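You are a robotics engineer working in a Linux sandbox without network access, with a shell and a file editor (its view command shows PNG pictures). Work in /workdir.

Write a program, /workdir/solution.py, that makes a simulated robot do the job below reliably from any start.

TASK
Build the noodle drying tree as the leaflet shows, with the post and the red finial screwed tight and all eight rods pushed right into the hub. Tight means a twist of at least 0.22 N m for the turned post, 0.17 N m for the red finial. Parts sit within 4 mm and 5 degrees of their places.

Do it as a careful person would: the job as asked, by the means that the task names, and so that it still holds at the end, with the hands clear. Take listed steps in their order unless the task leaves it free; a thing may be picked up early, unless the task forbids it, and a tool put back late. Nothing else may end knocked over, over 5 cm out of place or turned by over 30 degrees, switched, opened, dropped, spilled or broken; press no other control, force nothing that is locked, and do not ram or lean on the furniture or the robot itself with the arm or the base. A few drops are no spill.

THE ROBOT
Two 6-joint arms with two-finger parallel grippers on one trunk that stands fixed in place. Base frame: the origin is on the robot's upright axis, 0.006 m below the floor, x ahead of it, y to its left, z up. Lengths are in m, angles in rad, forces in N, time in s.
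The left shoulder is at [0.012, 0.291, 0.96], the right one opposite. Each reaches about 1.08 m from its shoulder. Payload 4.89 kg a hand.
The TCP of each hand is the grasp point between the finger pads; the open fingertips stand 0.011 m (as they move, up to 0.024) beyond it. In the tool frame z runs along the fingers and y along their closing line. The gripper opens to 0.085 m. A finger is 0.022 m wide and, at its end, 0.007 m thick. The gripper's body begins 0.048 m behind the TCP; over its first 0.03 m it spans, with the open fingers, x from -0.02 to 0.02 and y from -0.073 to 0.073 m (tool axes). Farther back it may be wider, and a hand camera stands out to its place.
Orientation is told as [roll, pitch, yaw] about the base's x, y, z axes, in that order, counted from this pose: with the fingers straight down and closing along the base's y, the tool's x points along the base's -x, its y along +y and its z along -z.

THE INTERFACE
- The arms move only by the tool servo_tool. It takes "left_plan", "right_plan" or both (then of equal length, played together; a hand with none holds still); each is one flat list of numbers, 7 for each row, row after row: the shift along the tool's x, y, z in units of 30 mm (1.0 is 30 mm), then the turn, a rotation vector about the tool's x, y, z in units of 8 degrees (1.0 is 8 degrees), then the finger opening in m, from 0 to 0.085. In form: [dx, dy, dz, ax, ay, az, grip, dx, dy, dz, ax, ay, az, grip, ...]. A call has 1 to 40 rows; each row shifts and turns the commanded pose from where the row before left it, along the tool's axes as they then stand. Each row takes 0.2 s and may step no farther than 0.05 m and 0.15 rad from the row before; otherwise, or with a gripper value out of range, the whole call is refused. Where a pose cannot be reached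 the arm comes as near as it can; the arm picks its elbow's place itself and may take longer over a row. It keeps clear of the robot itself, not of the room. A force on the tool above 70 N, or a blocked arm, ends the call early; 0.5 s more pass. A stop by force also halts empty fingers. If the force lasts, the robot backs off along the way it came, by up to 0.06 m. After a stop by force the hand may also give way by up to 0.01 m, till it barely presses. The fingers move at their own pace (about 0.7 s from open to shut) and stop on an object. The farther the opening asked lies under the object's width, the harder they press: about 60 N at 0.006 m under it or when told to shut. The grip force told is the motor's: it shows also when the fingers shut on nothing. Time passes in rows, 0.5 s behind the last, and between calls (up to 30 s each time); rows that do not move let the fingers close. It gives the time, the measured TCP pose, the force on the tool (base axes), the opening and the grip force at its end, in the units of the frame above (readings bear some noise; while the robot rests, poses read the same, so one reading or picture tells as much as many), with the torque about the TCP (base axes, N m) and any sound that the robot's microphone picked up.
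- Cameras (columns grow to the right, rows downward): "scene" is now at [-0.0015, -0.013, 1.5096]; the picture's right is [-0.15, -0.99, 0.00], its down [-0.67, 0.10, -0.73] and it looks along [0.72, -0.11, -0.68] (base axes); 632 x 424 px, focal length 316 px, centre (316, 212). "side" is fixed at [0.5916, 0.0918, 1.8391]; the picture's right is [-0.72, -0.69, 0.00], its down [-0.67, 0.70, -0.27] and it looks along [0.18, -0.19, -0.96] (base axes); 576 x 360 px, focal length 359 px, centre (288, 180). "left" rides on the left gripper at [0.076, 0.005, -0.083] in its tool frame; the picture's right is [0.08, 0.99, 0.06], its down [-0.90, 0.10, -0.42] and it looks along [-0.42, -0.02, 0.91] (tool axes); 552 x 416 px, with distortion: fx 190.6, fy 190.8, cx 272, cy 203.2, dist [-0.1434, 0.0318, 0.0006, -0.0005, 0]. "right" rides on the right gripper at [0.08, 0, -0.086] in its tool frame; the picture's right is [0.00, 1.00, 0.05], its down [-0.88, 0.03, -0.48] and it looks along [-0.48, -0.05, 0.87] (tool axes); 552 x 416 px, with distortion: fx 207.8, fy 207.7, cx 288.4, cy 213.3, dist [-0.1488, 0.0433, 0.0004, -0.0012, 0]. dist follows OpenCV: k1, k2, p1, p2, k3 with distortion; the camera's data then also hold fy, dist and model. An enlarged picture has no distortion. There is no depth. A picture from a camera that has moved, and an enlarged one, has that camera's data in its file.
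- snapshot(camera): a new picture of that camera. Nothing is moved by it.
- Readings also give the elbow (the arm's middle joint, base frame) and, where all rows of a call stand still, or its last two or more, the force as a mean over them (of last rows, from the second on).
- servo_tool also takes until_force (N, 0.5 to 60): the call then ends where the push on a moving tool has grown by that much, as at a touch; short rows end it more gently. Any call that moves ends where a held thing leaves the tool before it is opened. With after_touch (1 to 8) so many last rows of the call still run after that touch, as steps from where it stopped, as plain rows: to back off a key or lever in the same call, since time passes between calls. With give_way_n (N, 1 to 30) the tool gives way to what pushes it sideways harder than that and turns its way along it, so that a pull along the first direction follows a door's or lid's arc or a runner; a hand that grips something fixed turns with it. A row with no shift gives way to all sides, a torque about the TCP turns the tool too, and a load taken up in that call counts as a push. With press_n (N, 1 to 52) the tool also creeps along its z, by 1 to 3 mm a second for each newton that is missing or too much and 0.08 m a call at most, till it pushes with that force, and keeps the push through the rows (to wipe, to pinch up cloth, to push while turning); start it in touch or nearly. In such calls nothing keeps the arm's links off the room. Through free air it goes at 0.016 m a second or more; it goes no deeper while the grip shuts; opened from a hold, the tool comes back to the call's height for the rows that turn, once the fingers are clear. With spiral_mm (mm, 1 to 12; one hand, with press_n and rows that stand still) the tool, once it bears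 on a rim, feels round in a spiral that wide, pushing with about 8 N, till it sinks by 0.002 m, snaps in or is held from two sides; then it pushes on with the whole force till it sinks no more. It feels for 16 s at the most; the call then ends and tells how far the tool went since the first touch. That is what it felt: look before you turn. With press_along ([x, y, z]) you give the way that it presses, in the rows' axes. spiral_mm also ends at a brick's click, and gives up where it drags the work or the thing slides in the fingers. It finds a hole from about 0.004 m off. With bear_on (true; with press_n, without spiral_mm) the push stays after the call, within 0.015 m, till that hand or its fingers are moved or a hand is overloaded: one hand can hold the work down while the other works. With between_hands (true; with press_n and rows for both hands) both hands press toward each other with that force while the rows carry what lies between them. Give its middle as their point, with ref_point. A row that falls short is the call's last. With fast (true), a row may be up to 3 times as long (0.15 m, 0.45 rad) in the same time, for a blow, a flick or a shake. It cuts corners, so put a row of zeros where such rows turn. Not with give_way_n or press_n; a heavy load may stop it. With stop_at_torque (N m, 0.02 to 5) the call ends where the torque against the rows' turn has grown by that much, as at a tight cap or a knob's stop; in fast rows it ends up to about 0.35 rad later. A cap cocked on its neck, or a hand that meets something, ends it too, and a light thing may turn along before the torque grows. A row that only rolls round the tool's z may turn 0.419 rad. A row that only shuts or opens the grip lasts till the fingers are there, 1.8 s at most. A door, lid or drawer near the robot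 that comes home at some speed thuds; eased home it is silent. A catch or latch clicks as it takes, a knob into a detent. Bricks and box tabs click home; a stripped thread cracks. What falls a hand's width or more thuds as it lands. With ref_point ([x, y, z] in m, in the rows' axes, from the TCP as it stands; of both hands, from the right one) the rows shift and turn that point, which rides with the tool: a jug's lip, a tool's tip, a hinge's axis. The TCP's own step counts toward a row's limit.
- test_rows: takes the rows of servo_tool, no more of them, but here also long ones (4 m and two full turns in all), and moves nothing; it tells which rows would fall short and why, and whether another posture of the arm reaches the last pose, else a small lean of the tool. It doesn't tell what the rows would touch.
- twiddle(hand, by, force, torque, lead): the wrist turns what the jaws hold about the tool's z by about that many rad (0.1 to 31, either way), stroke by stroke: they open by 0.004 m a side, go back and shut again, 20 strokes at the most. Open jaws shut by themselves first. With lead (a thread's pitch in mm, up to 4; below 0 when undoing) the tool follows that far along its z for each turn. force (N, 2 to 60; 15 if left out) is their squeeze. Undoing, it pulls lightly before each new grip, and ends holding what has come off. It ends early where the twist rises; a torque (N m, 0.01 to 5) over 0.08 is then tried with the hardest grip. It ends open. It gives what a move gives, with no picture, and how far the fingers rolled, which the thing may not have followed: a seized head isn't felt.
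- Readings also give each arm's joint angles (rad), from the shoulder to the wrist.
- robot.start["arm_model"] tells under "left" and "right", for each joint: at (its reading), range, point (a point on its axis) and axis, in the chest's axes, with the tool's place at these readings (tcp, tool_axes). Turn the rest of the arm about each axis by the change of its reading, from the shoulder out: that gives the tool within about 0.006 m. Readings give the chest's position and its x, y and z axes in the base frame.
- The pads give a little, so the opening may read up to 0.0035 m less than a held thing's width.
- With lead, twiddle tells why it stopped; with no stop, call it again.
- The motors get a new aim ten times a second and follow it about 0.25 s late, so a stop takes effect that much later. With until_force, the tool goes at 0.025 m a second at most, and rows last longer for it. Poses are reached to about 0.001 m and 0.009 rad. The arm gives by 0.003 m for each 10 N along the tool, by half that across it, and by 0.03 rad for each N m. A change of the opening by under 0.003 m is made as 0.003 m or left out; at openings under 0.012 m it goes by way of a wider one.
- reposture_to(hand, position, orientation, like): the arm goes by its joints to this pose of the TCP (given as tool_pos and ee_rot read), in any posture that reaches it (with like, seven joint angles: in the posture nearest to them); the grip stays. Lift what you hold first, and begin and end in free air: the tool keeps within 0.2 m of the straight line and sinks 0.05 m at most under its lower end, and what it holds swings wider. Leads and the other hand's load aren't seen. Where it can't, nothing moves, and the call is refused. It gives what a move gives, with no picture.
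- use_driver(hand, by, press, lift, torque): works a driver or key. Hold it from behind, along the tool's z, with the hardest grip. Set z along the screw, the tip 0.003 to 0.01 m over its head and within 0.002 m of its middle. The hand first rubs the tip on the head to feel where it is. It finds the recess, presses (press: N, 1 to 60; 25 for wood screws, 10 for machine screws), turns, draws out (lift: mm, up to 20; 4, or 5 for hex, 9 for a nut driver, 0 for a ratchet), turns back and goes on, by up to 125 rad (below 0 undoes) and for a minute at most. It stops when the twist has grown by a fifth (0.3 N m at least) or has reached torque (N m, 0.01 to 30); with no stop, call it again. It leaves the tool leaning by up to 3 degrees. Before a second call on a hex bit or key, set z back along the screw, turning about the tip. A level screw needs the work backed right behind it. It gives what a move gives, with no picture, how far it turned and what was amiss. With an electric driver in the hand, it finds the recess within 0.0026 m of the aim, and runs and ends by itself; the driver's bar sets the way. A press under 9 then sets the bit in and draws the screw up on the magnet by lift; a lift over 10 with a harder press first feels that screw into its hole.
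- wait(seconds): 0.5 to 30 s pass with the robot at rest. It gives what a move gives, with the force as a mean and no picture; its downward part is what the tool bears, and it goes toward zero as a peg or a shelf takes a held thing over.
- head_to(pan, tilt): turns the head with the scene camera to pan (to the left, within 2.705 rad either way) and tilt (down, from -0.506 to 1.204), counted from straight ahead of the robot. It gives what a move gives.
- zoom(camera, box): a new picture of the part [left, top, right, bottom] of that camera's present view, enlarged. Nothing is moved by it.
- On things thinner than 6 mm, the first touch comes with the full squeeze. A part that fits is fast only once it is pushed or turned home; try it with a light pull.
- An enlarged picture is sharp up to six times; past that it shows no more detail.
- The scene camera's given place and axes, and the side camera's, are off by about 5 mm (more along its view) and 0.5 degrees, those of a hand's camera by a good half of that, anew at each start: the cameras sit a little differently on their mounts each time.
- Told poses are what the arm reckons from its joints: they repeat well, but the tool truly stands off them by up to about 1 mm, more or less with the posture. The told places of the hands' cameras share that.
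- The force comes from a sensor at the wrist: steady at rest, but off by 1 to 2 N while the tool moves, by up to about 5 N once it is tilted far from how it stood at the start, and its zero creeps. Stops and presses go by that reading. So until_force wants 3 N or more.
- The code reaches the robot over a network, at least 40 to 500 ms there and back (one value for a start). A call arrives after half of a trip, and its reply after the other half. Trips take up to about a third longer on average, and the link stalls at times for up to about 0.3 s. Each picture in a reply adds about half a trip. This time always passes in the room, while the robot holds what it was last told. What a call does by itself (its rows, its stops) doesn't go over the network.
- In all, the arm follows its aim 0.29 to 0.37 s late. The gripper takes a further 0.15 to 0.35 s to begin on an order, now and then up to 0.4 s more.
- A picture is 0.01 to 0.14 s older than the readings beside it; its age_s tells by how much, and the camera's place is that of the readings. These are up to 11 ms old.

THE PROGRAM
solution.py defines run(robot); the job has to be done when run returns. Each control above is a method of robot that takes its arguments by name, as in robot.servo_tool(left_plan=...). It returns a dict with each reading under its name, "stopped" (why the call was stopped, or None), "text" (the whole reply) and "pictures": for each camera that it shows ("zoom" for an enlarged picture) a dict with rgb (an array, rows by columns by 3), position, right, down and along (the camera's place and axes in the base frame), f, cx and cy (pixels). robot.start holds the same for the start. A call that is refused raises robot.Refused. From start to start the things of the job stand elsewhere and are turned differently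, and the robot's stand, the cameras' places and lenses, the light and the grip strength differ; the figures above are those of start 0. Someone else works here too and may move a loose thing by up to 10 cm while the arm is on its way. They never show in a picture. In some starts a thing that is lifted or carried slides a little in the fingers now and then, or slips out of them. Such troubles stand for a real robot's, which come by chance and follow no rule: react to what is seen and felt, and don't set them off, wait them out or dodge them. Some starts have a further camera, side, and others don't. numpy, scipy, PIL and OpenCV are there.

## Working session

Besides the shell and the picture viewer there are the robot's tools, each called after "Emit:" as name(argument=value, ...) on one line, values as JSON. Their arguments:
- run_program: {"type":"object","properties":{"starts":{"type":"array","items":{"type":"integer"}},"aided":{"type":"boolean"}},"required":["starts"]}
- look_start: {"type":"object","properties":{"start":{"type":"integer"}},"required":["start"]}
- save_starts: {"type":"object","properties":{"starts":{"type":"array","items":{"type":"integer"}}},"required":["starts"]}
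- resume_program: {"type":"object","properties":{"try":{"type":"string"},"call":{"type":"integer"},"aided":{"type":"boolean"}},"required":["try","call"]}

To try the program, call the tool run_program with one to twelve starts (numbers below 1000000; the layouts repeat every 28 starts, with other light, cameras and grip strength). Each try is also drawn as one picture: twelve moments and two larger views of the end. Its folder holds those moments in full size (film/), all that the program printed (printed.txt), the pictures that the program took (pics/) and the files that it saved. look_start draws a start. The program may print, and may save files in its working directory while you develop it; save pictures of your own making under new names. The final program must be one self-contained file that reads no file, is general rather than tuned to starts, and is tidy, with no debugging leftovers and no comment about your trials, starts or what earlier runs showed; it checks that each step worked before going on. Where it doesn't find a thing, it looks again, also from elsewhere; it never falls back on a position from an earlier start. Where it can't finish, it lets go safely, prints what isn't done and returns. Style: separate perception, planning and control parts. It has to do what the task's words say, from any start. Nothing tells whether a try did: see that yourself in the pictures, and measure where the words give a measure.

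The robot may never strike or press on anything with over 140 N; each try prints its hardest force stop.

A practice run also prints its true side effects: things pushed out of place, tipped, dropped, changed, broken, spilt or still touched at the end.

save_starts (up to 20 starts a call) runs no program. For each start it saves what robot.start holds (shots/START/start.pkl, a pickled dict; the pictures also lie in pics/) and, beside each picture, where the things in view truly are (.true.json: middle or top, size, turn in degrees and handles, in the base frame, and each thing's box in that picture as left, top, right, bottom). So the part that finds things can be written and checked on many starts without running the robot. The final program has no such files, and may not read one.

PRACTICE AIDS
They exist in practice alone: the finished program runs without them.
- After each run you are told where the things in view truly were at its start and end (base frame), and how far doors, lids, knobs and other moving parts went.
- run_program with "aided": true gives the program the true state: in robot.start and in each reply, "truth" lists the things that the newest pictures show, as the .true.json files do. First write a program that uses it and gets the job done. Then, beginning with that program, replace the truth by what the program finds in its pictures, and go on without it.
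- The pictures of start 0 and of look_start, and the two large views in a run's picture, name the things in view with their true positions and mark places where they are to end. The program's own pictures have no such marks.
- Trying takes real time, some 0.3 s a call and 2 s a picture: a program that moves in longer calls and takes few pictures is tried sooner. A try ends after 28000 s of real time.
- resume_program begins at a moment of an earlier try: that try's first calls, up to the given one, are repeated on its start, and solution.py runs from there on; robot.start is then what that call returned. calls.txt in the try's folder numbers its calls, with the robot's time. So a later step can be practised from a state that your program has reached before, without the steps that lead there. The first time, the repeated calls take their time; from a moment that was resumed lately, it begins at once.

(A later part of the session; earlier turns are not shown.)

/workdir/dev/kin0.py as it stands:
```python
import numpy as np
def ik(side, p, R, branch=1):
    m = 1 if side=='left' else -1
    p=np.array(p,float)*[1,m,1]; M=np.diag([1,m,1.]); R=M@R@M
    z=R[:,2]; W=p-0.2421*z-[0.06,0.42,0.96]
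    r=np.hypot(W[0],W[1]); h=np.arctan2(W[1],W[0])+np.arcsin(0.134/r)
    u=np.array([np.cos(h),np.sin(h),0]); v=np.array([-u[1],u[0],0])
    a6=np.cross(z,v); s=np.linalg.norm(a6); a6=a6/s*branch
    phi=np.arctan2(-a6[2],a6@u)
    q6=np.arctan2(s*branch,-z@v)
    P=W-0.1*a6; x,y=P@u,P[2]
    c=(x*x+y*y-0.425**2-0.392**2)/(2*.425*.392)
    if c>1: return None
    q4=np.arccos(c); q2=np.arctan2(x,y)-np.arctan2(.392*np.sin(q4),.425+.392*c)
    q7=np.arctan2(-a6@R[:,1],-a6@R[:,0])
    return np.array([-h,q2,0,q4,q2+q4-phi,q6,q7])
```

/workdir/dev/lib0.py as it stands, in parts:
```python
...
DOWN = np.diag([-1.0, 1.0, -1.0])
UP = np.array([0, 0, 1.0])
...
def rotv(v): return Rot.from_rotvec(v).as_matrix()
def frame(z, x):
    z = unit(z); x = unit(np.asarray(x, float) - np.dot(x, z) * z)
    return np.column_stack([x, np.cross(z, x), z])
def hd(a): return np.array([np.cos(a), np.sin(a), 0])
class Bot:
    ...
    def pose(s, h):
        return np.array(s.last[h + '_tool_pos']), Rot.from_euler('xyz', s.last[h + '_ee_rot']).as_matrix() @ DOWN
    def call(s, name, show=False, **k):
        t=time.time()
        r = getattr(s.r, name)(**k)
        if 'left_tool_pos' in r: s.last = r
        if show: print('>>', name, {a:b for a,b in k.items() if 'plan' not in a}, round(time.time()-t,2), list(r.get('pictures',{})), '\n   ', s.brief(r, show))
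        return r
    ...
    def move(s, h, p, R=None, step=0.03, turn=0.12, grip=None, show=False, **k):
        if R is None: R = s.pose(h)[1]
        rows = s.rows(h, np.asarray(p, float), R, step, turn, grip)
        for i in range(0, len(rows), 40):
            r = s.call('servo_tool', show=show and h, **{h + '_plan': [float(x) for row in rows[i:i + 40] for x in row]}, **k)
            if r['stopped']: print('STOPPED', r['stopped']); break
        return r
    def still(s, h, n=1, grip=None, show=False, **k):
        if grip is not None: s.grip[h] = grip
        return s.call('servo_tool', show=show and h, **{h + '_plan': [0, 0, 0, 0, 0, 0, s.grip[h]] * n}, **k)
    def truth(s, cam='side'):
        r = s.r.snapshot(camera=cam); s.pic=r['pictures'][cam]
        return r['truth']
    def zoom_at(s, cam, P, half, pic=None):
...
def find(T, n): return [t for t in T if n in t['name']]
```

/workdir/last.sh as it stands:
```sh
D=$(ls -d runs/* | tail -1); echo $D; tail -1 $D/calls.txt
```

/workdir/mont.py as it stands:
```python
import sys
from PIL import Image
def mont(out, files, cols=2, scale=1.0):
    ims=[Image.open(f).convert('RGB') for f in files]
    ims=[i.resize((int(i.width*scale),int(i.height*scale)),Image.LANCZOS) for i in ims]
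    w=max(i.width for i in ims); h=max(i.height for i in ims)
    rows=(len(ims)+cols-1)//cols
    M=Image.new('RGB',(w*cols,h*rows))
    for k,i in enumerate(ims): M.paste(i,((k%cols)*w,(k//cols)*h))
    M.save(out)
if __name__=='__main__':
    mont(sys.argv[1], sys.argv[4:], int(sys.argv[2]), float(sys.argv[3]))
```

Emit:
resume_program(try="runs/005_start16", call=47, aided=true)

```text
start 16: the program ran to its end; ended at 226 s after 26 calls; force stops 0; side effects: the hand isn't clear of tree post; picture: runs/006_start16/film.png
truly, at the start (base frame, m): marble foot middle [0.774, 0.184, 0.762], turned -60.0 degrees; eight-sided hub middle [0.925, -0.012, 0.769], turned -100.0 degrees; drying rod middle [0.664, 0.636, 0.771], turned 89.0 degrees; drying rod middle [0.663, 0.591, 0.771], turned 89.0 degrees; drying rod middle [0.663, 0.545, 0.771], turned 89.0 degrees; drying rod middle [0.655, 0.5, 0.771], turned 89.0 degrees; drying rod middle [0.803, -0.135, 0.771], turned 88.0 degrees; drying rod middle [0.806, -0.161, 0.771], turned 89.0 degrees; drying rod middle [0.805, -0.207, 0.771], turned 89.0 degrees; drying rod middle [0.805, -0.253, 0.771], turned 89.0 degrees; turned post middle [0.711, 0.337, 0.765], turned 78.0 degrees; red finial middle [0.786, -0.03, 0.762], turned -101.0 degrees; post block middle [0.763, 0.394, 0.759], turned -22.0 degrees; rod rest middle [0.806, -0.183, 0.759], turned -91.0 degrees; rod rest middle [0.663, 0.569, 0.759], turned -91.0 degrees; long life milk carton middle [0.937, 0.489, 0.831], turned 156.0 degrees
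truly, at the end (base frame, m): marble foot middle [0.688, 0.083, 0.762], turned -65.0 degrees; eight-sided hub middle [0.925, -0.012, 0.769], turned -100.0 degrees; drying rod middle [0.664, 0.636, 0.771], turned 89.0 degrees; drying rod middle [0.663, 0.591, 0.771], turned 89.0 degrees; drying rod middle [0.663, 0.545, 0.771], turned 89.0 degrees; drying rod middle [0.655, 0.5, 0.771], turned 89.0 degrees; drying rod middle [0.803, -0.135, 0.771], turned 88.0 degrees; drying rod middle [0.806, -0.161, 0.771], turned 89.0 degrees; drying rod middle [0.805, -0.207, 0.771], turned 89.0 degrees; drying rod middle [0.805, -0.253, 0.771], turned 89.0 degrees; turned post middle [0.688, 0.083, 0.881], turned -140.0 degrees; red finial middle [0.786, -0.03, 0.762], turned -101.0 degrees; post block middle [0.773, 0.403, 0.759], turned -28.0 degrees; rod rest middle [0.663, 0.569, 0.759], turned -91.0 degrees; rod rest middle [0.806, -0.183, 0.759], turned -91.0 degrees; long life milk carton middle [0.937, 0.489, 0.831], turned 156.0 degrees
ED stopped in row 10 (right hand): the force on the tool changed by as much as was asked; the commanded pose now lies on the row's line, as far along as the tool got
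   TRUTH [('post', [0.688, 0.083, 0.887], 168.0, 0), ('foot', [0.688, 0.083, 0.762], -64.0, 0)]
>> servo_tool {'press_n': 10, 'spiral_mm': 5} 9.83 [] 
    clock: 80.8 | tool_pos: [0.6889, 0.0836, 0.9691] | ee_rot: [-0.002, -0.002, 0.023] | ft_force: [-1.0, -3.6, -2.6] | mean force: [-1.16, 0.89, 5.81] | moment: [0.19, -0.07, 0.02] | opening: 0.0184 | finger_force: 96.0 | the right tool went since the first touch: [-0.0002, 0.0002, 0.0] | stopped in row 10 (right hand): it sank and bears again, or is held from two sides; the commanded pose is now the measured one
   TRUTH [('post', [0.688, 0.083, 0.887], 170.0, 0), ('foot', [0.688, 0.083, 0.762], -64.0, 0)]
>> twiddle {'hand': 'right', 'by': 12.0, 'force': 30, 'torque': 0.35, 'lead': 1.25} 38.06 [] 
    clock: 133.8 | tool_pos: [0.6872, 0.0834, 0.9671] | ee_rot: [-0.005, 0.005, 0.595] | ft_force: [-0.5, 0.3, -0.3] | mean force: [-0.52, 0.31, -0.25] | moment: [-0.08, -0.08, 0.02] | opening: 0.0281 | finger_force: 0.3 | fingers rolled: 12.008 | strokes: 6
   TRUTH [('post', [0.688, 0.083, 0.885], -158.0, 0), ('foot', [0.688, 0.083, 0.762], -64.0, 0)]
>> twiddle {'hand': 'right', 'by': 12.0, 'force': 30, 'torque': 0.35, 'lead': 1.25} 27.4 [] 
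    clock: 179.0 | tool_pos: [0.6878, 0.0842, 0.9642] | ee_rot: [-0.005, 0.0, -1.972] | ft_force: [-0.4, 0.4, 0.0] | mean force: [-0.7, 0.09, -0.27] | moment: [-0.08, -0.07, 0.0] | opening: 0.0281 | finger_force: 0.1 | fingers rolled: 12.008 | strokes: 5
   TRUTH [('post', [0.688, 0.083, 0.882], -125.0, 0), ('foot', [0.688, 0.083, 0.762], -64.0, 0)]
>> twiddle {'hand': 'right', 'by': 12.0, 'force': 30, 'torque': 0.35, 'lead': 1.25} 30.22 [] 
    clock: 226.2 | tool_pos: [0.6875, 0.0839, 0.9637] | ee_rot: [0.001, 0.01, 0.773] | ft_force: [-0.1, 0.7, -0.5] | mean force: [-0.05, 0.72, -0.44] | moment: [-0.13, -0.01, 0.0] | opening: 0.0281 | finger_force: 0.5 | fingers rolled: 6.475 | strokes: 5 | stopped: the twist at the wrist rose to the torque asked for
   TRUTH [('post', [0.688, 0.083, 0.881], -140.0, 0), ('foot', [0.688, 0.083, 0.762], -65.0, 0)]
{'stopped': 'the twist at the wrist rose to the torque asked for', 'clock': 226.2, 'chest position': [-0.0001, 0.0, 0.9599], 'chest axes': [[1.0, 0.0, 0.0], [0.0, 1.0, 0.0], [0.0, 0.0, 1.0]], 'head pan, tilt': [0.255, 0.782], 'fingers rolled': 6.475, 'strokes': 5}
```

```bash
cd /workdir; D=$(ls -d runs/* | tail -1); sh last.sh; head -c 1200 $D/printed.txt; python3 mont.py tmp/a.png 3 0.6 $(ls $D/pics/*zoom.png | tail -5)
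```

```text
runs/006_start16
73 226.4 s zoom
>> servo_tool {} 0.92 [] 
    clock: 68.0 | tool_pos: [0.6912, 0.0829, 0.984] | ee_rot: [0.002, 0.0, 0.005] | ft_force: [0.1, 0.2, -1.2] | moment: [-0.03, 0.02, 0.02] | opening: 0.0184 | finger_force: 95.9
   TRUTH [('post', [0.69, 0.082, 0.902], 169.0, 0), ('foot', [0.688, 0.083, 0.762], -64.0, 0)]
>> servo_tool {'until_force': 4} 2.39 [] 
    clock: 70.8 | tool_pos: [0.6893, 0.0834, 0.9692] | ee_rot: [-0.002, -0.002, 0.002] | ft_force: [-6.2, 0.8, -3.6] | moment: [-0.04, -0.17, -0.05] | opening: 0.0184 | finger_force: 95.8 | stopped in row 10 (right hand): the force on the tool changed by as much as was asked; the commanded pose now lies on the row's line, as far along as the tool got
STOPPED stopped in row 10 (right hand): the force on the tool changed by as much as was asked; the commanded pose now lies on the row's line, as far along as the tool got
   TRUTH [('post', [0.688, 0.083, 0.887], 168.0, 0), ('foot', [0.688, 0.083, 0.762], -64.0, 0)]
>> servo_tool {'press_n': 10, 'spiral_mm': 5} 9.83 [] 
    clock: 80.8 | tool_pos: [0.6889, 0.0836, 0.9691] | ee_rot: [-0.002, -0.002, 0.023] | ft_force: [-1.0, -3.6, -2.6] | mean force: [-1.16, 0.89, 5.81] | moment: [0.19, -0.07, 0.02] 
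```

View /workdir/tmp/a.png

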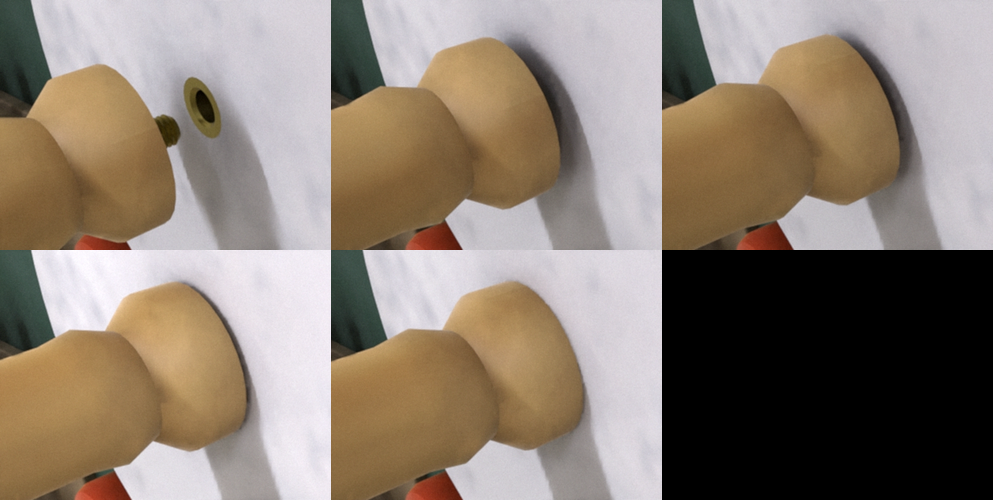

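```bash
cd /workdir; cat >> dev/lib0.py <<'EOF'
def tr(b,*names,cam='scene'):
    T=b.truth(cam)
    print('   TRUTH',[(t['name'][-4:],t['centre'],t['yaw'],t['tilt']) for n in names for t in find(T,n)])
    return T
EOF
sed -i 's/if r\[.stopped.\]: print(.STOPPED., r\[.stopped.\]); break/if r["stopped"]:\n                if not show: print("STOPPED", r["stopped"])\n                break/; s/return . | ..join(L)/return " | ".join(L).replace("the commanded pose now lies on the row'"'"'s line, as far along as the tool got","")/' dev/lib0.py
cat > dev/e5.py <<'EOF'
def run(robot):
    b = Bot(robot); b.call('wait',seconds=.5); b.grip={'left':0.06,'right':0.06}
    hole=np.array([0.688,0.083,0.778]); zt=0.7465
    b.still('right',grip=0.06)
    b.move('right',b.pose('right')[0]+[0,0,0.08])
    b.move('left',[0.68,0.25,0.97],frame([0,-1,-1.0],[-1,0,0]))
    hub=np.array([0.925,-0.012,zt]); a=hd(np.radians(35)); t=np.radians(15)
    z=a*np.sin(t)-UP*np.cos(t); R=frame(z,-a); off=np.array([0,0,0.042])-z*0.014
    b.move('right',hub+off+[-0.05,-0.05,0.25],R)
    b.move('right',hub+off+[0,0,0.05],R); b.zoom_at('right',hub+[0,0,.02],0.055)
    b.move('right',hub+off,R,step=0.01)
    b.still('right',grip=0,show=True)
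    b.move('right',hub+off+[0,0,0.05],R)
    b.move('right',hub+off+[-0.07,-0.05,0.29],R)
    top=np.array([0.688,0.083,0.9395])
    b.move('right',top+off+[0,0,0.07],R,show=True); tr(b,'hub',cam='right');b.zoom_at('right',top+[0,0,.09],0.055,b.pic)
    b.zoom_at('left',top+[0,0,.06],0.06)
    b.move('right',top+off+[0,0,-0.005],R,step=0.003,until_force=8,show=True); tr(b,'hub')
    b.still('right',n=5,press_n=15,press_along=list(R.T@-UP),show=True); tr(b,'hub')
    b.still('right',grip=0.06)
    b.move('right',top+off+[0,0,0.08],R); tr(b,'hub',cam='right');b.zoom_at('right',top+[0,0,.03],0.055,b.pic)
    b.zoom_at('left',top+[0,0,.03],0.05)
    fin=np.array([0.786,-0.03,zt]); off=np.array([0,0,0.033])
    b.move('right',fin+off+[0,0,0.28],DOWN)
    b.move('right',fin+off+[0,0,0.05],DOWN); b.zoom_at('right',fin+[0,0,.02],0.035)
    b.move('right',fin+off,DOWN,step=0.01)
    b.still('right',grip=0,show=True)
    b.move('right',fin+off+[0,0,0.28],DOWN)
    top=np.array([0.688,0.083,0.9965])
    b.move('right',top+off+[0,0,0.01],DOWN,show=True); tr(b,'finial',cam='right');b.zoom_at('right',top+[0,0,.02],0.035,b.pic)
    b.zoom_at('left',top+[0,0,.015],0.035)
    b.move('right',top+off+[0,0,-0.012],DOWN,step=0.002,until_force=6,show=True); tr(b,'finial')
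    b.still('right',n=5,press_n=8,show=True); tr(b,'finial')
    r=b.call('twiddle',hand='right',by=31.0,force=30,torque=0.28,lead=1.25,show='right');tr(b,'finial','hub','turned','foot')
    if not r['stopped']:
        r=b.call('twiddle',hand='right',by=31.0,force=30,torque=0.28,lead=1.25,show='right');tr(b,'finial','hub','turned','foot')
    b.zoom_at('left',top+[0,0,-.015],0.05)
EOF
cat dev/lib0.py dev/kin0.py dev/e5.py > solution.py; python3 -c "import solution"
```

```text
(no output)
```

Emit:
resume_program(try="runs/006_start16", call=73, aided=true)

```text
start 16: the program ran to its end; ended at 416 s after 49 calls; force stops 0; side effects: the hand isn't clear of tree knob; picture: runs/007_start16/film.png
truly, at the start (base frame, m): marble foot middle [0.774, 0.184, 0.762], turned -60.0 degrees; eight-sided hub middle [0.925, -0.012, 0.769], turned -100.0 degrees; drying rod middle [0.664, 0.636, 0.771], turned 89.0 degrees; drying rod middle [0.663, 0.591, 0.771], turned 89.0 degrees; drying rod middle [0.663, 0.545, 0.771], turned 89.0 degrees; drying rod middle [0.655, 0.5, 0.771], turned 89.0 degrees; drying rod middle [0.803, -0.135, 0.771], turned 88.0 degrees; drying rod middle [0.806, -0.161, 0.771], turned 89.0 degrees; drying rod middle [0.805, -0.207, 0.771], turned 89.0 degrees; drying rod middle [0.805, -0.253, 0.771], turned 89.0 degrees; turned post middle [0.711, 0.337, 0.765], turned 78.0 degrees; red finial middle [0.786, -0.03, 0.762], turned -101.0 degrees; post block middle [0.763, 0.394, 0.759], turned -22.0 degrees; rod rest middle [0.806, -0.183, 0.759], turned -91.0 degrees; rod rest middle [0.663, 0.569, 0.759], turned -91.0 degrees; long life milk carton middle [0.937, 0.489, 0.831], turned 156.0 degrees
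truly, at the end (base frame, m): marble foot middle [0.688, 0.083, 0.762], turned -65.0 degrees; eight-sided hub middle [0.688, 0.083, 0.962], turned -103.0 degrees; drying rod middle [0.664, 0.636, 0.771], turned 89.0 degrees; drying rod middle [0.663, 0.591, 0.771], turned 89.0 degrees; drying rod middle [0.663, 0.545, 0.771], turned 89.0 degrees; drying rod middle [0.655, 0.5, 0.771], turned 89.0 degrees; drying rod middle [0.803, -0.135, 0.771], turned 88.0 degrees; drying rod middle [0.806, -0.161, 0.771], turned 89.0 degrees; drying rod middle [0.805, -0.207, 0.771], turned 89.0 degrees; drying rod middle [0.805, -0.253, 0.771], turned 89.0 degrees; turned post middle [0.688, 0.083, 0.881], turned -140.0 degrees; red finial middle [0.688, 0.083, 1.003], turned 136.0 degrees; post block middle [0.773, 0.403, 0.759], turned -28.0 degrees; long life milk carton middle [0.937, 0.489, 0.831], turned 156.0 degrees; rod rest middle [0.663, 0.569, 0.759], turned -91.0 degrees; rod rest middle [0.806, -0.183, 0.759], turned -91.0 degrees
ft_force: [1.9, 3.2, 14.1] | mean force: [1.8, 2.8, 11.27] | moment: [-0.05, -0.03, -0.02] | opening: 0.0396 | finger_force: 91.7
   TRUTH [(' hub', [0.688, 0.083, 0.962], -100.0, 0)]
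   TRUTH [(' hub', [0.688, 0.083, 0.962], -100.0, 0)]
>> servo_tool {} 1.11 [] 
    clock: 266.2 | tool_pos: [0.7857, -0.0299, 0.7796] | ee_rot: [0.002, -0.002, -0.002] | ft_force: [-0.6, 0.2, 0.2] | mean force: [-0.45, 0.43, 0.17] | moment: [-0.08, -0.08, 0.0] | opening: 0.0384 | finger_force: 96.1
>> servo_tool {} 2.04 [] 
    clock: 270.8 | tool_pos: [0.6888, 0.0828, 1.0388] | ee_rot: [0.003, -0.005, -0.002] | ft_force: [-0.1, 0.2, -0.3] | moment: [-0.06, -0.03, -0.01] | opening: 0.0384 | finger_force: 95.5
   TRUTH [('nial', [0.689, 0.083, 1.021], -102.0, 0)]
>> servo_tool {'until_force': 6} 2.5 [] 
    clock: 273.4 | tool_pos: [0.6883, 0.0836, 1.0269] | ee_rot: [0.003, -0.003, 0.0] | ft_force: [-0.7, 0.2, -0.1] | moment: [0.01, 0.02, 0.01] | opening: 0.0384 | finger_force: 95.7 | stopped in row 8 (right hand): the force on the tool changed by as much as was asked; 
   TRUTH [('nial', [0.688, 0.083, 1.009], -102.0, 0)]
>> servo_tool {'press_n': 8} 2.44 [] 
    clock: 275.1 | tool_pos: [0.6883, 0.0836, 1.0268] | ee_rot: [0.003, -0.003, 0.0] | ft_force: [-1.7, 1.0, 8.7] | mean force: [-1.36, 0.78, 7.06] | moment: [0.22, 0.02, 0.02] | opening: 0.0384 | finger_force: 96.0
   TRUTH [('nial', [0.688, 0.083, 1.009], -102.0, 0)]
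>> twiddle {'hand': 'right', 'by': 31.0, 'force': 30, 'torque': 0.28, 'lead': 1.25} 63.25 [] 
    clock: 345.6 | tool_pos: [0.6878, 0.0839, 1.0238] | ee_rot: [0.003, 0.011, -2.087] | ft_force: [-0.8, 0.4, -0.3] | mean force: [-0.65, 0.45, -0.28] | moment: [-0.06, -0.11, -0.01] | opening: 0.0568 | finger_force: 0.0 | fingers rolled: 17.802 | strokes: 7
   TRUTH [('nial', [0.688, 0.083, 1.006], -44.0, 0), (' hub', [0.688, 0.083, 0.962], -103.0, 0), ('post', [0.688, 0.083, 0.881], -140.0, 0), ('foot', [0.688, 0.083, 0.762], -65.0, 0)]
>> twiddle {'hand': 'right', 'by': 31.0, 'force': 30, 'torque': 0.28, 'lead': 1.25} 63.18 [] 
    clock: 416.1 | tool_pos: [0.688, 0.084, 1.0218] | ee_rot: [0.005, 0.003, -2.084] | ft_force: [-0.1, 0.3, 0.3] | mean force: [0.06, 0.64, 0.26] | moment: [-0.06, -0.01, -0.01] | opening: 0.0564 | finger_force: 0.1 | fingers rolled: 15.708 | strokes: 6
   TRUTH [('nial', [0.688, 0.083, 1.003], 136.0, 0), (' hub', [0.688, 0.083, 0.962], -103.0, 0), ('post', [0.688, 0.083, 0.881], -140.0, 0), ('foot', [0.688, 0.083, 0.762], -65.0, 0)]
```

```bash
cd /workdir; D=$(ls -d runs/* | tail -1); sh last.sh; head -c -1900 $D/printed.txt; python3 mont.py tmp/a.png 3 0.8 $(ls $D/pics/*zoom.png | tail -9)
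```

```text
runs/007_start16
122 416.3 s zoom
>> servo_tool {} 1.6 [] 
    clock: 240.8 | tool_pos: [0.9227, -0.0145, 0.8025] | ee_rot: [-0.002, -0.265, 0.605] | ft_force: [-0.7, -0.9, 0.0] | mean force: [-0.75, -0.71, 0.12] | moment: [0.06, -0.1, -0.02] | opening: 0.0396 | finger_force: 91.6
>> servo_tool {} 1.76 [] 
    clock: 246.7 | tool_pos: [0.6848, 0.0805, 1.0645] | ee_rot: [-0.002, -0.264, 0.614] | ft_force: [-0.2, -0.2, -1.7] | moment: [0.02, -0.04, -0.05] | opening: 0.0396 | finger_force: 91.8
   TRUTH [(' hub', [0.688, 0.082, 1.032], -100.0, 0)]
>> servo_tool {'until_force': 8} 5.22 [] 
    clock: 252.8 | tool_pos: [0.6847, 0.0815, 0.9947] | ee_rot: [0.0, -0.267, 0.609] | ft_force: [0.4, 0.4, 1.2] | moment: [0.02, 0.01, 0.0] | opening: 0.0396 | finger_force: 91.6 | stopped in row 25 (right hand): the force on the tool changed by as much as was asked; 
   TRUTH [(' hub', [0.688, 0.083, 0.962], -100.0, 0)]
>> servo_tool {'press_n': 15, 'press_along': [np.float64(0.25881904510252074), np.float64(1.3877787807814457e-17), np.float64(0.9659258262890683)]} 1.91 [] 
    clock: 254.6 | tool_pos: [0.6846, 0.0814, 0.9946] | ee_rot: [-0.002, -0.267, 0.609] | ft_force: [1.9, 3.2, 14.1] | mean force: [1.8, 2.8, 11.27] | moment: [-0.05, -0.03, -0.02] | opening: 0.0396 | finger_force: 91.7
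   TRUTH [(' hub', [0.688, 0.083, 0.962], -100.0, 0)]
   TRUTH [(' hub', [0.688, 0.083, 0.962], -100.0, 0)]
>> servo_tool {} 1.11 [] 
    clock: 266.2 | tool_pos: [0.7857, -0.0299, 0.7796] | ee_rot: [0.002, -0.002, -0.002] | ft_force: [-0.6, 0.2, 0.2] | mean force: [-0.45, 0.43, 0.17] | moment: [-0.08, -0.08, 0.0] | opening: 0.0384 | finger_force: 96.1
>> servo_tool {} 2.04 [] 
    clock: 270.8 | tool_pos: [0.6888, 0.0828, 1.0388] | ee_rot: [0.003, -0.005, -0.002] |
```

View /workdir/tmp/a.png

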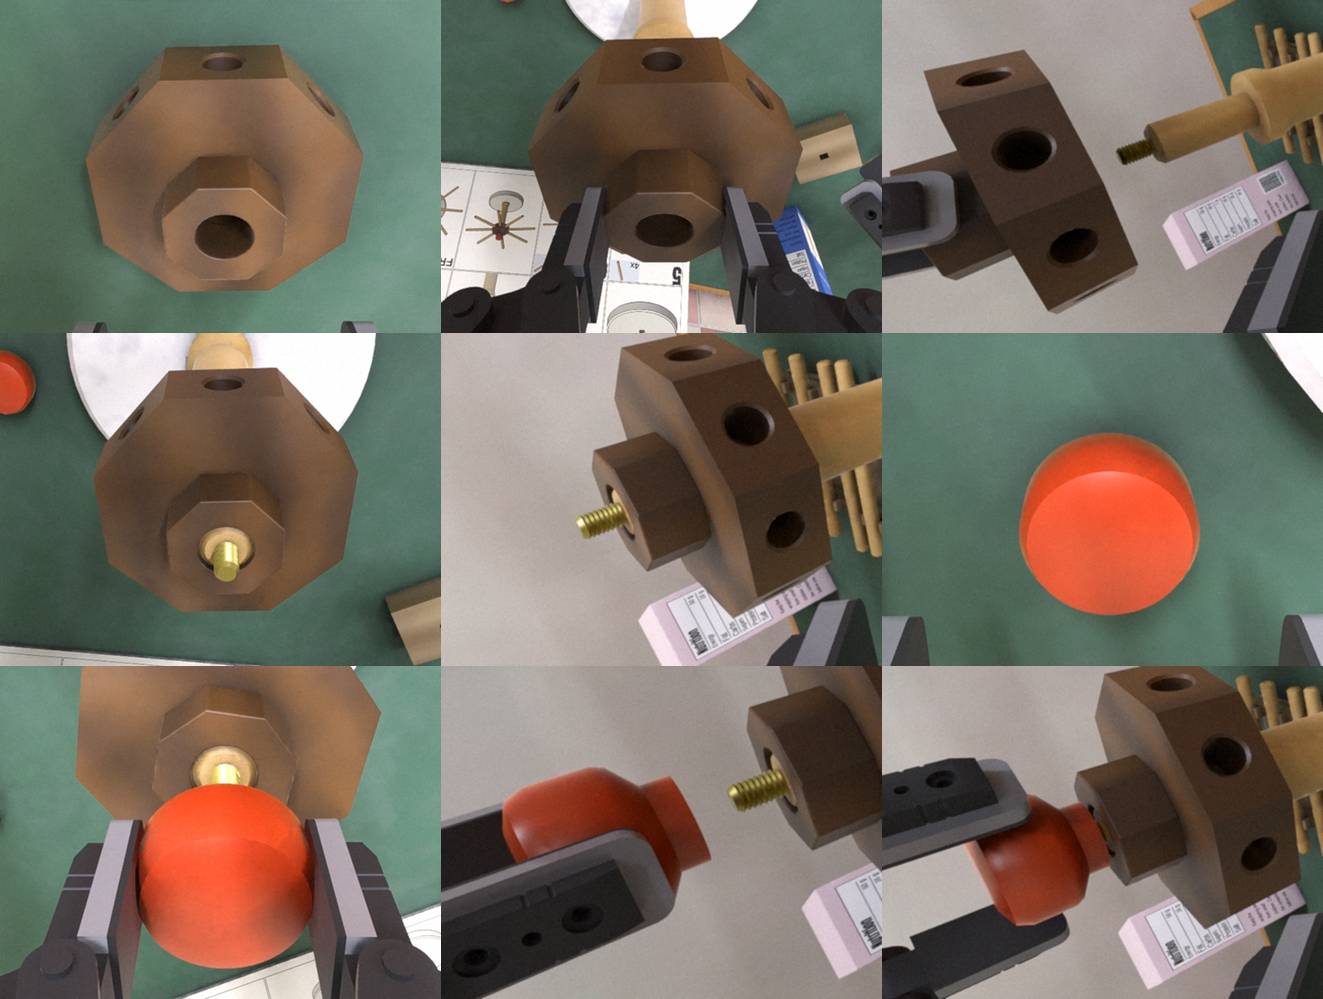

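```bash
cd /workdir; cat > dev/e6.py <<'EOF'
def run(robot):
    b = Bot(robot); b.call('wait',seconds=.5); b.grip={'left':0.03,'right':0.056}
    r=b.call('twiddle',hand='right',by=31.0,force=30,torque=0.28,lead=1.25,show='right');T=tr(b,'finial','hub','turned','foot')
    top=np.array([0.688,0.083,0.9965])
    b.zoom_at('left',top+[0,0,-.015],0.05)
    yaw=b.last['right_ee_rot'][2]
    b.move('right',[0.688,0.083,1.019],rotv([0,0,yaw/2])@DOWN);b.move('right',[0.688,0.083,1.019],DOWN)
    b.still('right',grip=0,show=True)
    b.move('left',[0.66,0.45,1.0],DOWN)
    R=frame(-UP,hd(np.radians(179))); g=np.array([0.663,0.545,0.771+0.013])+R[:,0]*0.02
    b.move('left',g+[0,0,0.06],R); robot.snapshot(camera='left')
    b.move('left',g,R,step=.01); b.still('left',grip=0,show=True)
    b.move('left',g+[0,0,0.2],R); robot.snapshot(camera='left')
    n=hd(np.radians(find(T,'hub')[0]['yaw']+180)); R=frame(-UP,n)
    c=np.array([0.688,0.083,0.954+0.013]); L=0.0885+0.02
    b.move('left',c+n*(0.0425+L+0.03),R); b.move('left',c+n*(0.0425+L+0.005),R,show=True)
    T=b.truth('left'); print([t for t in T if t['centre'][2]>0.9])
    robot.snapshot(camera='right'); b.zoom_at('scene',c+n*0.06+[0,0,0.05],0.15)
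    print(robot.test_rows(left_plan=[-1/3,0,0,0,0,0,0]*10)['text'])
EOF
cat dev/lib0.py dev/kin0.py dev/e6.py > solution.py; python3 -c "import solution"
```

```text
(no output)
```

Emit:
resume_program(try="runs/007_start16", call=122, aided=true)

```text
start 16: the program ran to its end; ended at 503 s after 22 calls; force stops 0; side effects: tree knob is still touched; tree rod2 is still touched; picture: runs/008_start16/film.png
truly, at the start (base frame, m): marble foot middle [0.774, 0.184, 0.762], turned -60.0 degrees; eight-sided hub middle [0.925, -0.012, 0.769], turned -100.0 degrees; drying rod middle [0.664, 0.636, 0.771], turned 89.0 degrees; drying rod middle [0.663, 0.591, 0.771], turned 89.0 degrees; drying rod middle [0.663, 0.545, 0.771], turned 89.0 degrees; drying rod middle [0.655, 0.5, 0.771], turned 89.0 degrees; drying rod middle [0.803, -0.135, 0.771], turned 88.0 degrees; drying rod middle [0.806, -0.161, 0.771], turned 89.0 degrees; drying rod middle [0.805, -0.207, 0.771], turned 89.0 degrees; drying rod middle [0.805, -0.253, 0.771], turned 89.0 degrees; turned post middle [0.711, 0.337, 0.765], turned 78.0 degrees; red finial middle [0.786, -0.03, 0.762], turned -101.0 degrees; post block middle [0.763, 0.394, 0.759], turned -22.0 degrees; rod rest middle [0.806, -0.183, 0.759], turned -91.0 degrees; rod rest middle [0.663, 0.569, 0.759], turned -91.0 degrees; long life milk carton middle [0.937, 0.489, 0.831], turned 156.0 degrees
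truly, at the end (base frame, m): marble foot middle [0.688, 0.084, 0.762], turned -77.0 degrees; eight-sided hub middle [0.687, 0.084, 0.962], turned -121.0 degrees; drying rod middle [0.664, 0.636, 0.771], turned 89.0 degrees; drying rod middle [0.663, 0.59, 0.771], turned 89.0 degrees; drying rod middle [0.757, 0.2, 0.954], turned -31.0 degrees; drying rod middle [0.655, 0.5, 0.771], turned 89.0 degrees; drying rod middle [0.803, -0.135, 0.771], turned 88.0 degrees; drying rod middle [0.806, -0.161, 0.771], turned 89.0 degrees; drying rod middle [0.805, -0.207, 0.771], turned 89.0 degrees; drying rod middle [0.805, -0.253, 0.771], turned 89.0 degrees; turned post middle [0.688, 0.084, 0.881], turned -157.0 degrees; red finial middle [0.688, 0.084, 1.0], turned -113.0 degrees; post block middle [0.773, 0.403, 0.759], turned -28.0 degrees; long life milk carton middle [0.937, 0.489, 0.831], turned 156.0 degrees; leaflet middle [1.121, 0.164, 0.883], turned -63.0 degrees; rod rest middle [0.806, -0.183, 0.759], turned -91.0 degrees
>> twiddle {'hand': 'right', 'by': 31.0, 'force': 30, 'torque': 0.28, 'lead': 1.25} 47.45 [] 
    clock: 482.2 | tool_pos: [0.6873, 0.0848, 1.0217] | ee_rot: [-0.007, -0.019, 0.838] | ft_force: [-0.6, -0.6, -0.6] | mean force: [-0.55, -0.38, -0.58] | moment: [0.06, -0.07, -0.02] | opening: 0.0557 | finger_force: 0.0 | fingers rolled: 10.35 | strokes: 6 | stopped: the twist at the wrist rose to the torque asked for
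   TRUTH [('nial', [0.688, 0.084, 1.0], -113.0, 0), (' hub', [0.687, 0.084, 0.962], -121.0, 0), ('post', [0.688, 0.084, 0.881], -157.0, 0), ('foot', [0.688, 0.084, 0.762], -77.0, 0)]
>> servo_tool {} 1.43 [] 
    clock: 486.9 | tool_pos: [0.6878, 0.0844, 1.0198] | ee_rot: [0.004, -0.002, -0.003] | ft_force: [0.4, 5.8, -0.4] | mean force: [0.54, 3.88, -0.24] | moment: [-0.16, 0.01, -0.03] | opening: 0.0391 | finger_force: 95.8
>> servo_tool {} 2.54 [] 
    clock: 494.8 | tool_pos: [0.6429, 0.5456, 0.7844] | ee_rot: [0.002, 0.0, -0.018] | ft_force: [-0.9, -1.5, -0.1] | mean force: [-0.85, -1.29, 0.06] | moment: [0.19, -0.15, 0.01] | opening: 0.012 | finger_force: 95.7
>> servo_tool {} 1.5 [] 
    clock: 502.1 | tool_pos: [0.7678, 0.2171, 0.967] | ee_rot: [0.004, -0.004, -2.112] | ft_force: [0.1, 0.1, -0.1] | moment: [-0.03, 0.01, 0.0] | opening: 0.012 | finger_force: 95.7
[{'name': 'eight-sided hub', 'centre': [0.687, 0.084, 0.962], 'size': [0.091, 0.091, 0.046], 'yaw': -121.0, 'tilt': 0, 'foot_top_z': [0.939, 0.985]}, {'name': 'drying rod', 'centre': [0.757, 0.199, 0.954], 'size': [0.012, 0.012, 0.177], 'yaw': -31.0, 'tilt': 90, 'foot_top_z': [0.946, 0.962]}, {'name': 'red finial', 'centre': [0.688, 0.084, 1.0], 'size': [0.039, 0.039, 0.031], 'yaw': -113.0, 'tilt': 0, 'foot_top_z': [0.985, 1.016]}]
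left hand would fall short: row 8, 9, 10 (row 8: the arm would meet the other arm; short by 0.008 m and 0.0 rad; no clear posture reaches the last pose from here; it does with the tool turned by [-0.262, -0.07, 0.0] rad about the base axes)
```

```bash
cd /workdir; D=$(ls -d runs/* | tail -1); sh last.sh; head -c -1900 $D/printed.txt; python3 mont.py tmp/a.png 3 0.8 $(ls $D/pics/*.png | grep -v scene | tail -6)
```

```text
runs/008_start16
144 502.5 s test_rows
>> twiddle {'hand': 'right', 'by': 31.0, 'force': 30, 'torque': 0.28, 'lead': 
```

View /workdir/tmp/a.png

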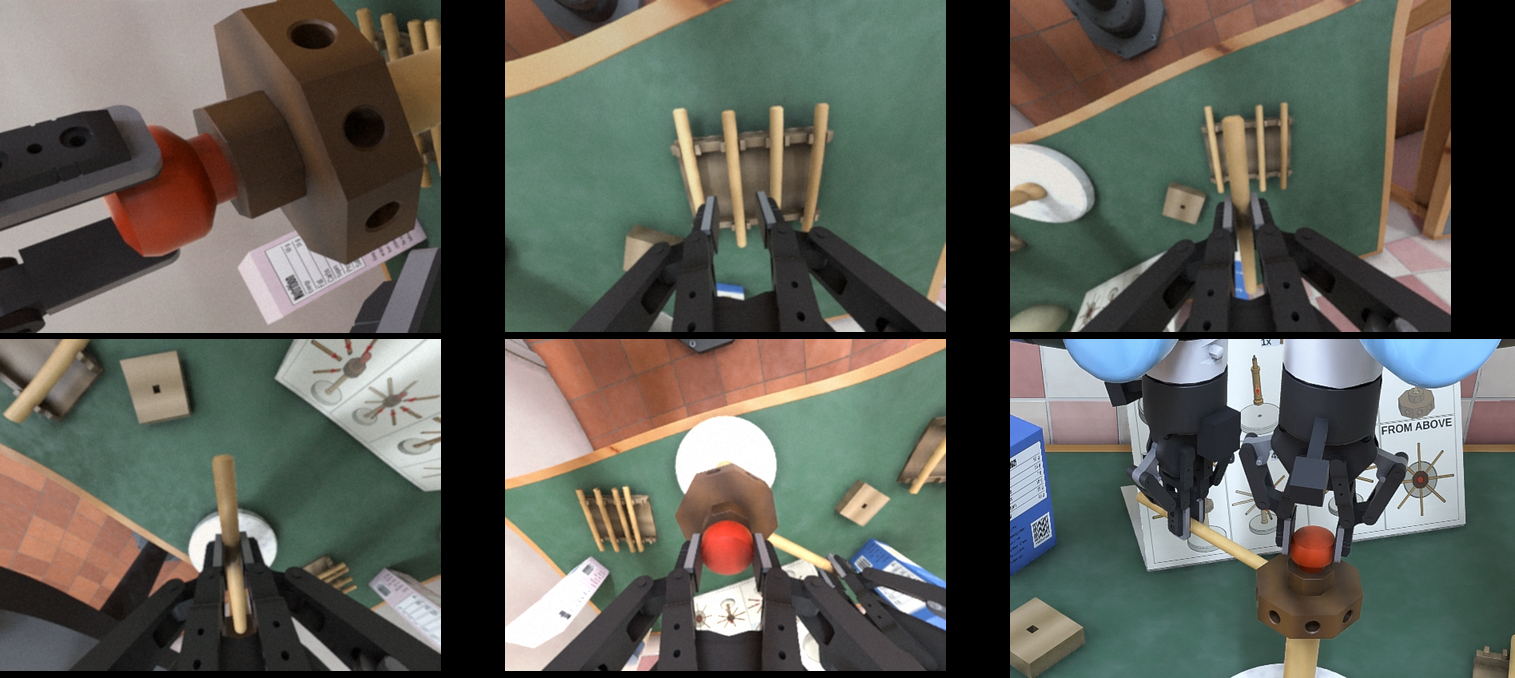

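```bash
cd /workdir; cat > dev/e7.py <<'EOF'
def run(robot):
    b = Bot(robot); b.call('wait',seconds=.5); b.grip={'left':0.0,'right':0.0}
    p0,R=b.pose('left'); n=R[:,0]; q0=b.pose('right')[0]
    def rep(r,k):
        extra=[l for l in r['text'].split('\n') if not l.startswith(('left','right','chest','head','clock'))]
        print(k,'L',((b.pose('left')[0]-p0)@R*1000).round(1),'R',((b.pose('right')[0]-q0)@R*1000).round(1),'FL',(np.array(r['left_ft_force'])@R).round(1),'FR',(np.array(r['right_ft_force'])@R).round(1),r['right_moment'][2],extra)
    for k in range(22):
        r=b.call('servo_tool',left_plan=[-1/30,0,0,0,0,0,0]*2); rep(r,k)
        if k%4==3:
            T=b.truth('left'); print([(t['centre'],t['yaw'],t['tilt']) for t in T if .9<t['centre'][2]<.97])
        if np.array(r['left_ft_force'])@n>48: break
    T=b.truth('left'); print([(t['centre'],t['yaw'],t['tilt']) for t in T if .9<t['centre'][2]<.97])
    b.zoom_at('scene',q0+n*0.04-[0,0,0.05],0.08)
    for k in range(12):
        r=b.call('servo_tool',left_plan=[1/30,0,0,0,0,0,0]*2); rep(r,k)
        if np.array(r['left_ft_force'])@n<-3: break
    b.still('left',grip=0.03)
    T=b.truth('left'); print([(t['centre'],t['yaw'],t['tilt']) for t in T if .9<t['centre'][2]<.97])
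EOF
cat dev/lib0.py dev/kin0.py dev/e7.py > solution.py; python3 -c "import solution"
```

```text
(no output)
```

Emit:
resume_program(try="runs/008_start16", call=143, aided=true)

```text
start 16: the program ran to its end; ended at 543 s after 45 calls; force stops 0; side effects: tree knob is still touched; picture: runs/009_start16/film.png
truly, at the start (base frame, m): marble foot middle [0.774, 0.184, 0.762], turned -60.0 degrees; eight-sided hub middle [0.925, -0.012, 0.769], turned -100.0 degrees; drying rod middle [0.664, 0.636, 0.771], turned 89.0 degrees; drying rod middle [0.663, 0.591, 0.771], turned 89.0 degrees; drying rod middle [0.663, 0.545, 0.771], turned 89.0 degrees; drying rod middle [0.655, 0.5, 0.771], turned 89.0 degrees; drying rod middle [0.803, -0.135, 0.771], turned 88.0 degrees; drying rod middle [0.806, -0.161, 0.771], turned 89.0 degrees; drying rod middle [0.805, -0.207, 0.771], turned 89.0 degrees; drying rod middle [0.805, -0.253, 0.771], turned 89.0 degrees; turned post middle [0.711, 0.337, 0.765], turned 78.0 degrees; red finial middle [0.786, -0.03, 0.762], turned -101.0 degrees; post block middle [0.763, 0.394, 0.759], turned -22.0 degrees; rod rest middle [0.806, -0.183, 0.759], turned -91.0 degrees; rod rest middle [0.663, 0.569, 0.759], turned -91.0 degrees; long life milk carton middle [0.937, 0.489, 0.831], turned 156.0 degrees
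truly, at the end (base frame, m): marble foot middle [0.685, 0.078, 0.763], turned -73.0 degrees; eight-sided hub middle [0.687, 0.08, 0.962], turned -119.0 degrees; drying rod middle [0.664, 0.636, 0.771], turned 89.0 degrees; drying rod middle [0.663, 0.59, 0.771], turned 89.0 degrees; drying rod middle [0.746, 0.183, 0.947], turned -32.0 degrees; drying rod middle [0.655, 0.5, 0.771], turned 89.0 degrees; drying rod middle [0.803, -0.135, 0.771], turned 88.0 degrees; drying rod middle [0.806, -0.161, 0.771], turned 89.0 degrees; drying rod middle [0.805, -0.207, 0.771], turned 89.0 degrees; drying rod middle [0.805, -0.253, 0.771], turned 89.0 degrees; turned post middle [0.686, 0.079, 0.882], turned -153.0 degrees; red finial middle [0.687, 0.08, 1.001], turned -110.0 degrees; post block middle [0.773, 0.403, 0.759], turned -28.0 degrees; long life milk carton middle [0.937, 0.489, 0.831], turned 156.0 degrees; leaflet middle [1.121, 0.164, 0.883], turned -63.0 degrees; rod rest middle [0.806, -0.183, 0.759], turned -91.0 degrees
 1.7] FR [ 3.6 -1.9 -1.1] -0.15 []
11 L [-24.2  -0.1   0.6] R [0. 0. 0.] FL [0.1 0.3 1.8] FR [ 3.1 -2.2 -1.5] -0.14 []
[([0.687, 0.084, 0.962], -120.0, 0), ([0.744, 0.179, 0.953], -31.0, 90)]
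12 L [-26.3   0.1   0.8] R [0. 0. 0.] FL [0.1 0.2 2. ] FR [ 3.4 -1.8 -0.9] -0.15 []
13 L [-27.2   0.    0.7] R [0. 0. 0.] FL [2.6 0.8 1.4] FR [ 3.  -2.  -1.2] -0.15 []
14 L [-27.4  -0.1   0.3] R [-0.3  0.2 -0.1] FL [7.2 0.2 1.9] FR [ 1.4 -2.1 -1.8] -0.14 []
15 L [-27.9  -0.2  -0.1] R [-0.5  0.8 -0.1] FL [10.3  0.6  0.6] FR [ 0.6 -1.9 -1.9] -0.13 []
[([0.687, 0.083, 0.962], -121.0, 0), ([0.743, 0.176, 0.953], -31.0, 90)]
16 L [-28.2  -0.3  -0.4] R [-1.   0.9 -0.2] FL [13.8  0.9  0.5] FR [-1.5 -1.8 -2.2] -0.07 []
17 L [-28.7   0.1  -0.8] R [-1.5  0.9 -0.4] FL [18.7 -0.1 -2.1] FR [-4.6 -1.3 -3.7] -0.02 []
18 L [-29.4   0.2  -0.9] R [-2.3  1.3 -0.5] FL [22.2 -0.6 -0.5] FR [-7.4 -1.4 -2.5] 0.01 []
19 L [-31.2  -0.5  -0.5] R [-3.6  0.4 -0.3] FL [23.1 -1.   1.2] FR [-13.   -4.7  -2.4] 0.05 []
[([0.685, 0.08, 0.962], -121.0, 0), ([0.741, 0.173, 0.954], -31.0, 90)]
20 L [-33.6  -0.4   0. ] R [-5.7 -0.   0. ] FL [20.9 -1.2  1.5] FR [-18.8  -6.   -2.5] 0.11 []
21 L [-34.   -1.3  -0.5] R [-6.2 -0.   0.1] FL [25.3 -1.1  2.4] FR [-21.   -6.7  -2.2] 0.13 []
[([0.684, 0.078, 0.962], -121.0, 0), ([0.739, 0.171, 0.954], -31.0, 91)]
0 L [-33.8  -0.8  -0.3] R [-6.   0.1  0. ] FL [21.  -0.7  1.2] FR [-20.   -6.2  -2.4] 0.11 []
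1 L [-33.5  -0.5  -0.3] R [-5.6  0.3 -0.1] FL [15.8  0.3  2.3] FR [-17.8  -5.5  -3. ] 0.08 []
2 L [-33.2  -0.3  -0.2] R [-5.3  0.6 -0.3] FL [12.6  0.5  2.6] FR [-15.8  -4.7  -3.5] 0.04 []
3 L [-33.2  -0.1   0. ] R [-5.1  0.8 -0.3] FL [9.7 0.4 2.5] FR [-14.1  -4.   -3.4] 0.02 []
4 L [-32.8  -0.    0.2] R [-4.7  1.2 -0.5] FL [4.4 0.7 2.1] FR [-11.7  -2.9  -3.7] -0.02 []
5 L [-32.5   0.1   0.5] R [-4.3  1.4 -0.6] FL [1.9 0.5 2.5] FR [-10.4  -2.1  -3.6] -0.03 []
6 L [-30.5   0.    0.5] R [-3.8  1.5 -0.4] FL [-0.8 -0.1  2.1] FR [-8.8 -1.1 -3.7] 0.0 []
7 L [-28.6  -0.2   0.5] R [-3.7  1.5 -0.4] FL [-1.1  0.2  1.3] FR [-8.6 -0.9 -3.6] 0.02 []
8 L [-26.6   0.5   0.2] R [-3.7  1.6 -0.5] FL [-1.5 -0.5  1.9] FR [-8.5 -0.9 -3.5] 0.05 []
9 L [-24.5  -0.3   0.4] R [-3.6  1.7 -0.5] FL [-1.8 -0.1  1.9] FR [-8.4 -0.9 -3. ] 0.04 []
10 L [-22.2  -0.1   0.5] R [-3.6  1.7 -0.5] FL [-1.2  0.   1.8] FR [-8.2 -0.8 -3.4] 0.02 []
11 L [-20.4  -0.1   0.4] R [-3.5  1.8 -0.5] FL [-1.2  0.3  1.7] FR [-8.5 -0.6 -3.6] 0.01 []
[([0.687, 0.08, 0.962], -119.0, 1), ([0.746, 0.183, 0.947], -32.0, 86)]
```

```bash
cd /workdir; D=$(ls -d runs/* | tail -1); sh last.sh; head -c -1900 $D/printed.txt
```

```text
runs/009_start16
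188 543.2 s snapshot
0 L [-1.9  0.3 -0.2] R [0. 0. 0.] FL [0.4 0.4 1.9] FR [ 3.5 -2.1 -1.3] -0.13 []
1 L [-2.9  0.2  0.5] R [0. 0. 0.] FL [2.6 0.6 2.1] FR [ 2.8 -2.1 -1.5] -0.12 []
2 L [-5.8  0.1  0.6] R [0. 0. 0.] FL [-0.3  0.2  1.3] FR [ 3.5 -2.1 -1.3] -0.14 []
3 L [-7.7  0.1  0.7] R [0. 0. 0.] FL [-0.5  0.4  1.5] FR [ 3.  -1.9 -1.6] -0.14 []
[([0.687, 0.084, 0.962], -121.0, 0), ([0.753, 0.193, 0.953], -31.0, 90)]
4 L [-9.6  0.1  0.5] R [0. 0. 0.] FL [-0.8  0.1  1.7] FR [ 3.2 -2.3 -1.5] -0.15 []
5 L [-11.9   0.    0.6] R [0. 0. 0.] FL [0.  0.4 1. ] FR [ 2.9 -2.  -1.8] -0.15 []
6 L [-13.8  -0.1   0.5] R [0. 0. 0.] FL [-0.3  0.9  1.5] FR [ 3.3 -1.9 -1.5] -0.14 []
7 L [-16.    0.1   0.7] R [0. 0. 0.] FL [0.1 0.9 1.6] FR [ 3.2 -2.2 -1.6] -0.13 []
[([0.687, 0.084, 0.962], -121.0, 0), ([0.749, 0.186, 0.953], -31.0, 90)]
8 L [-17.9   0.    0.5] R [0. 0. 0.] FL [0.6 0.8 2.5] FR [ 2.6 -1.9 -1.8] -0.14 []
9 L [-19.3  -0.2   0.7] R [0. 0. 0.] FL [0.6 0.2 1.5] FR [ 3.  -1.7 -1.4] -0.14 []
10 L [-22.4  -0.1   0.5] R [0. 0. 0.] FL [-1.  -0.2  1.7] FR [ 3.6 -1.9 -1.1] -0.15 []
11 L [-24.2  -0.1   0.6] R [0. 0. 0.] FL [0.1 0.3 1.8] FR [ 3.1 -2.2 -1.5] -0.14 []
[([0.687, 0.084, 0.962], -120.0, 0), ([0.744, 0.179, 0.953], -31.0, 90)]
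12 L [-26.3   0.1   0.8] R [0. 0. 0.] FL [0.1 0.2 2. ] FR [ 3.4 -1.8 -0.9] -0.15 []
13 L [-27.2   0.    0.7] R [0. 0. 0.] FL [2.6 0.8 1.4] FR [ 3.  -2.  -1.2] -0.15 []
14 L [-27.4  -0.1   0.3] R [-0.3  0.2 -0.1] FL [7.2 0.2 1.9] FR [ 1.4 -2.1 -1.8] -0.14 []
15 L [-27.9  -0.2  -0.1] R [-0.5  0.8 -0.1] FL [10.3  0.6  0.6] FR [ 0.6 -1.9 -1.9] -0.13 []
[([0.687, 0.083, 0.962], -121.0, 0), ([0.743, 0.176, 0.95
```

```bash
cd /workdir; cat > dev/e7.py <<'EOF'
def run(robot):
    b = Bot(robot); b.call('wait',seconds=.5); b.grip={'left':0.0,'right':0.0}
    p0,R=b.pose('left'); n=R[:,0]; q0=b.pose('right')[0]
    def rep(r,k):
        extra=[l for l in r['text'].split('\n') if not l.startswith(('left','right','chest','head','clock'))]
        print(k,'L',((b.pose('left')[0]-p0)@R*1000).round(1),'R',((b.pose('right')[0]-q0)@R*1000).round(1),'FL',(np.array(r['left_ft_force'])@R).round(1),'FR',(np.array(r['right_ft_force'])@R).round(0),r['right_moment'][2],extra)
    def t():
        T=b.truth('left'); print([(t['centre'],t['yaw'],t['tilt']) for t in T if .9<t['centre'][2]<.97])
    r=b.call('servo_tool',left_plan=[-2/30,0,0,0,0,0,0]*20); rep(r,0)
    for k in range(14):
        r=b.call('servo_tool',left_plan=[-1/30,0,0,0,0,0,0]*2); rep(r,k)
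        if k%4==3: t()
        if np.array(r['left_ft_force'])@n>52: break
    t()
    for k in range(12):
        r=b.call('servo_tool',left_plan=[2/30,0,0,0,0,0,0]*3); rep(r,k)
        if np.array(r['left_ft_force'])@n<-5: break
    t();b.still('left',grip=0.03);t()
EOF
cat dev/lib0.py dev/kin0.py dev/e7.py > solution.py; python3 -c "import solution"
```

```text
(no output)
```

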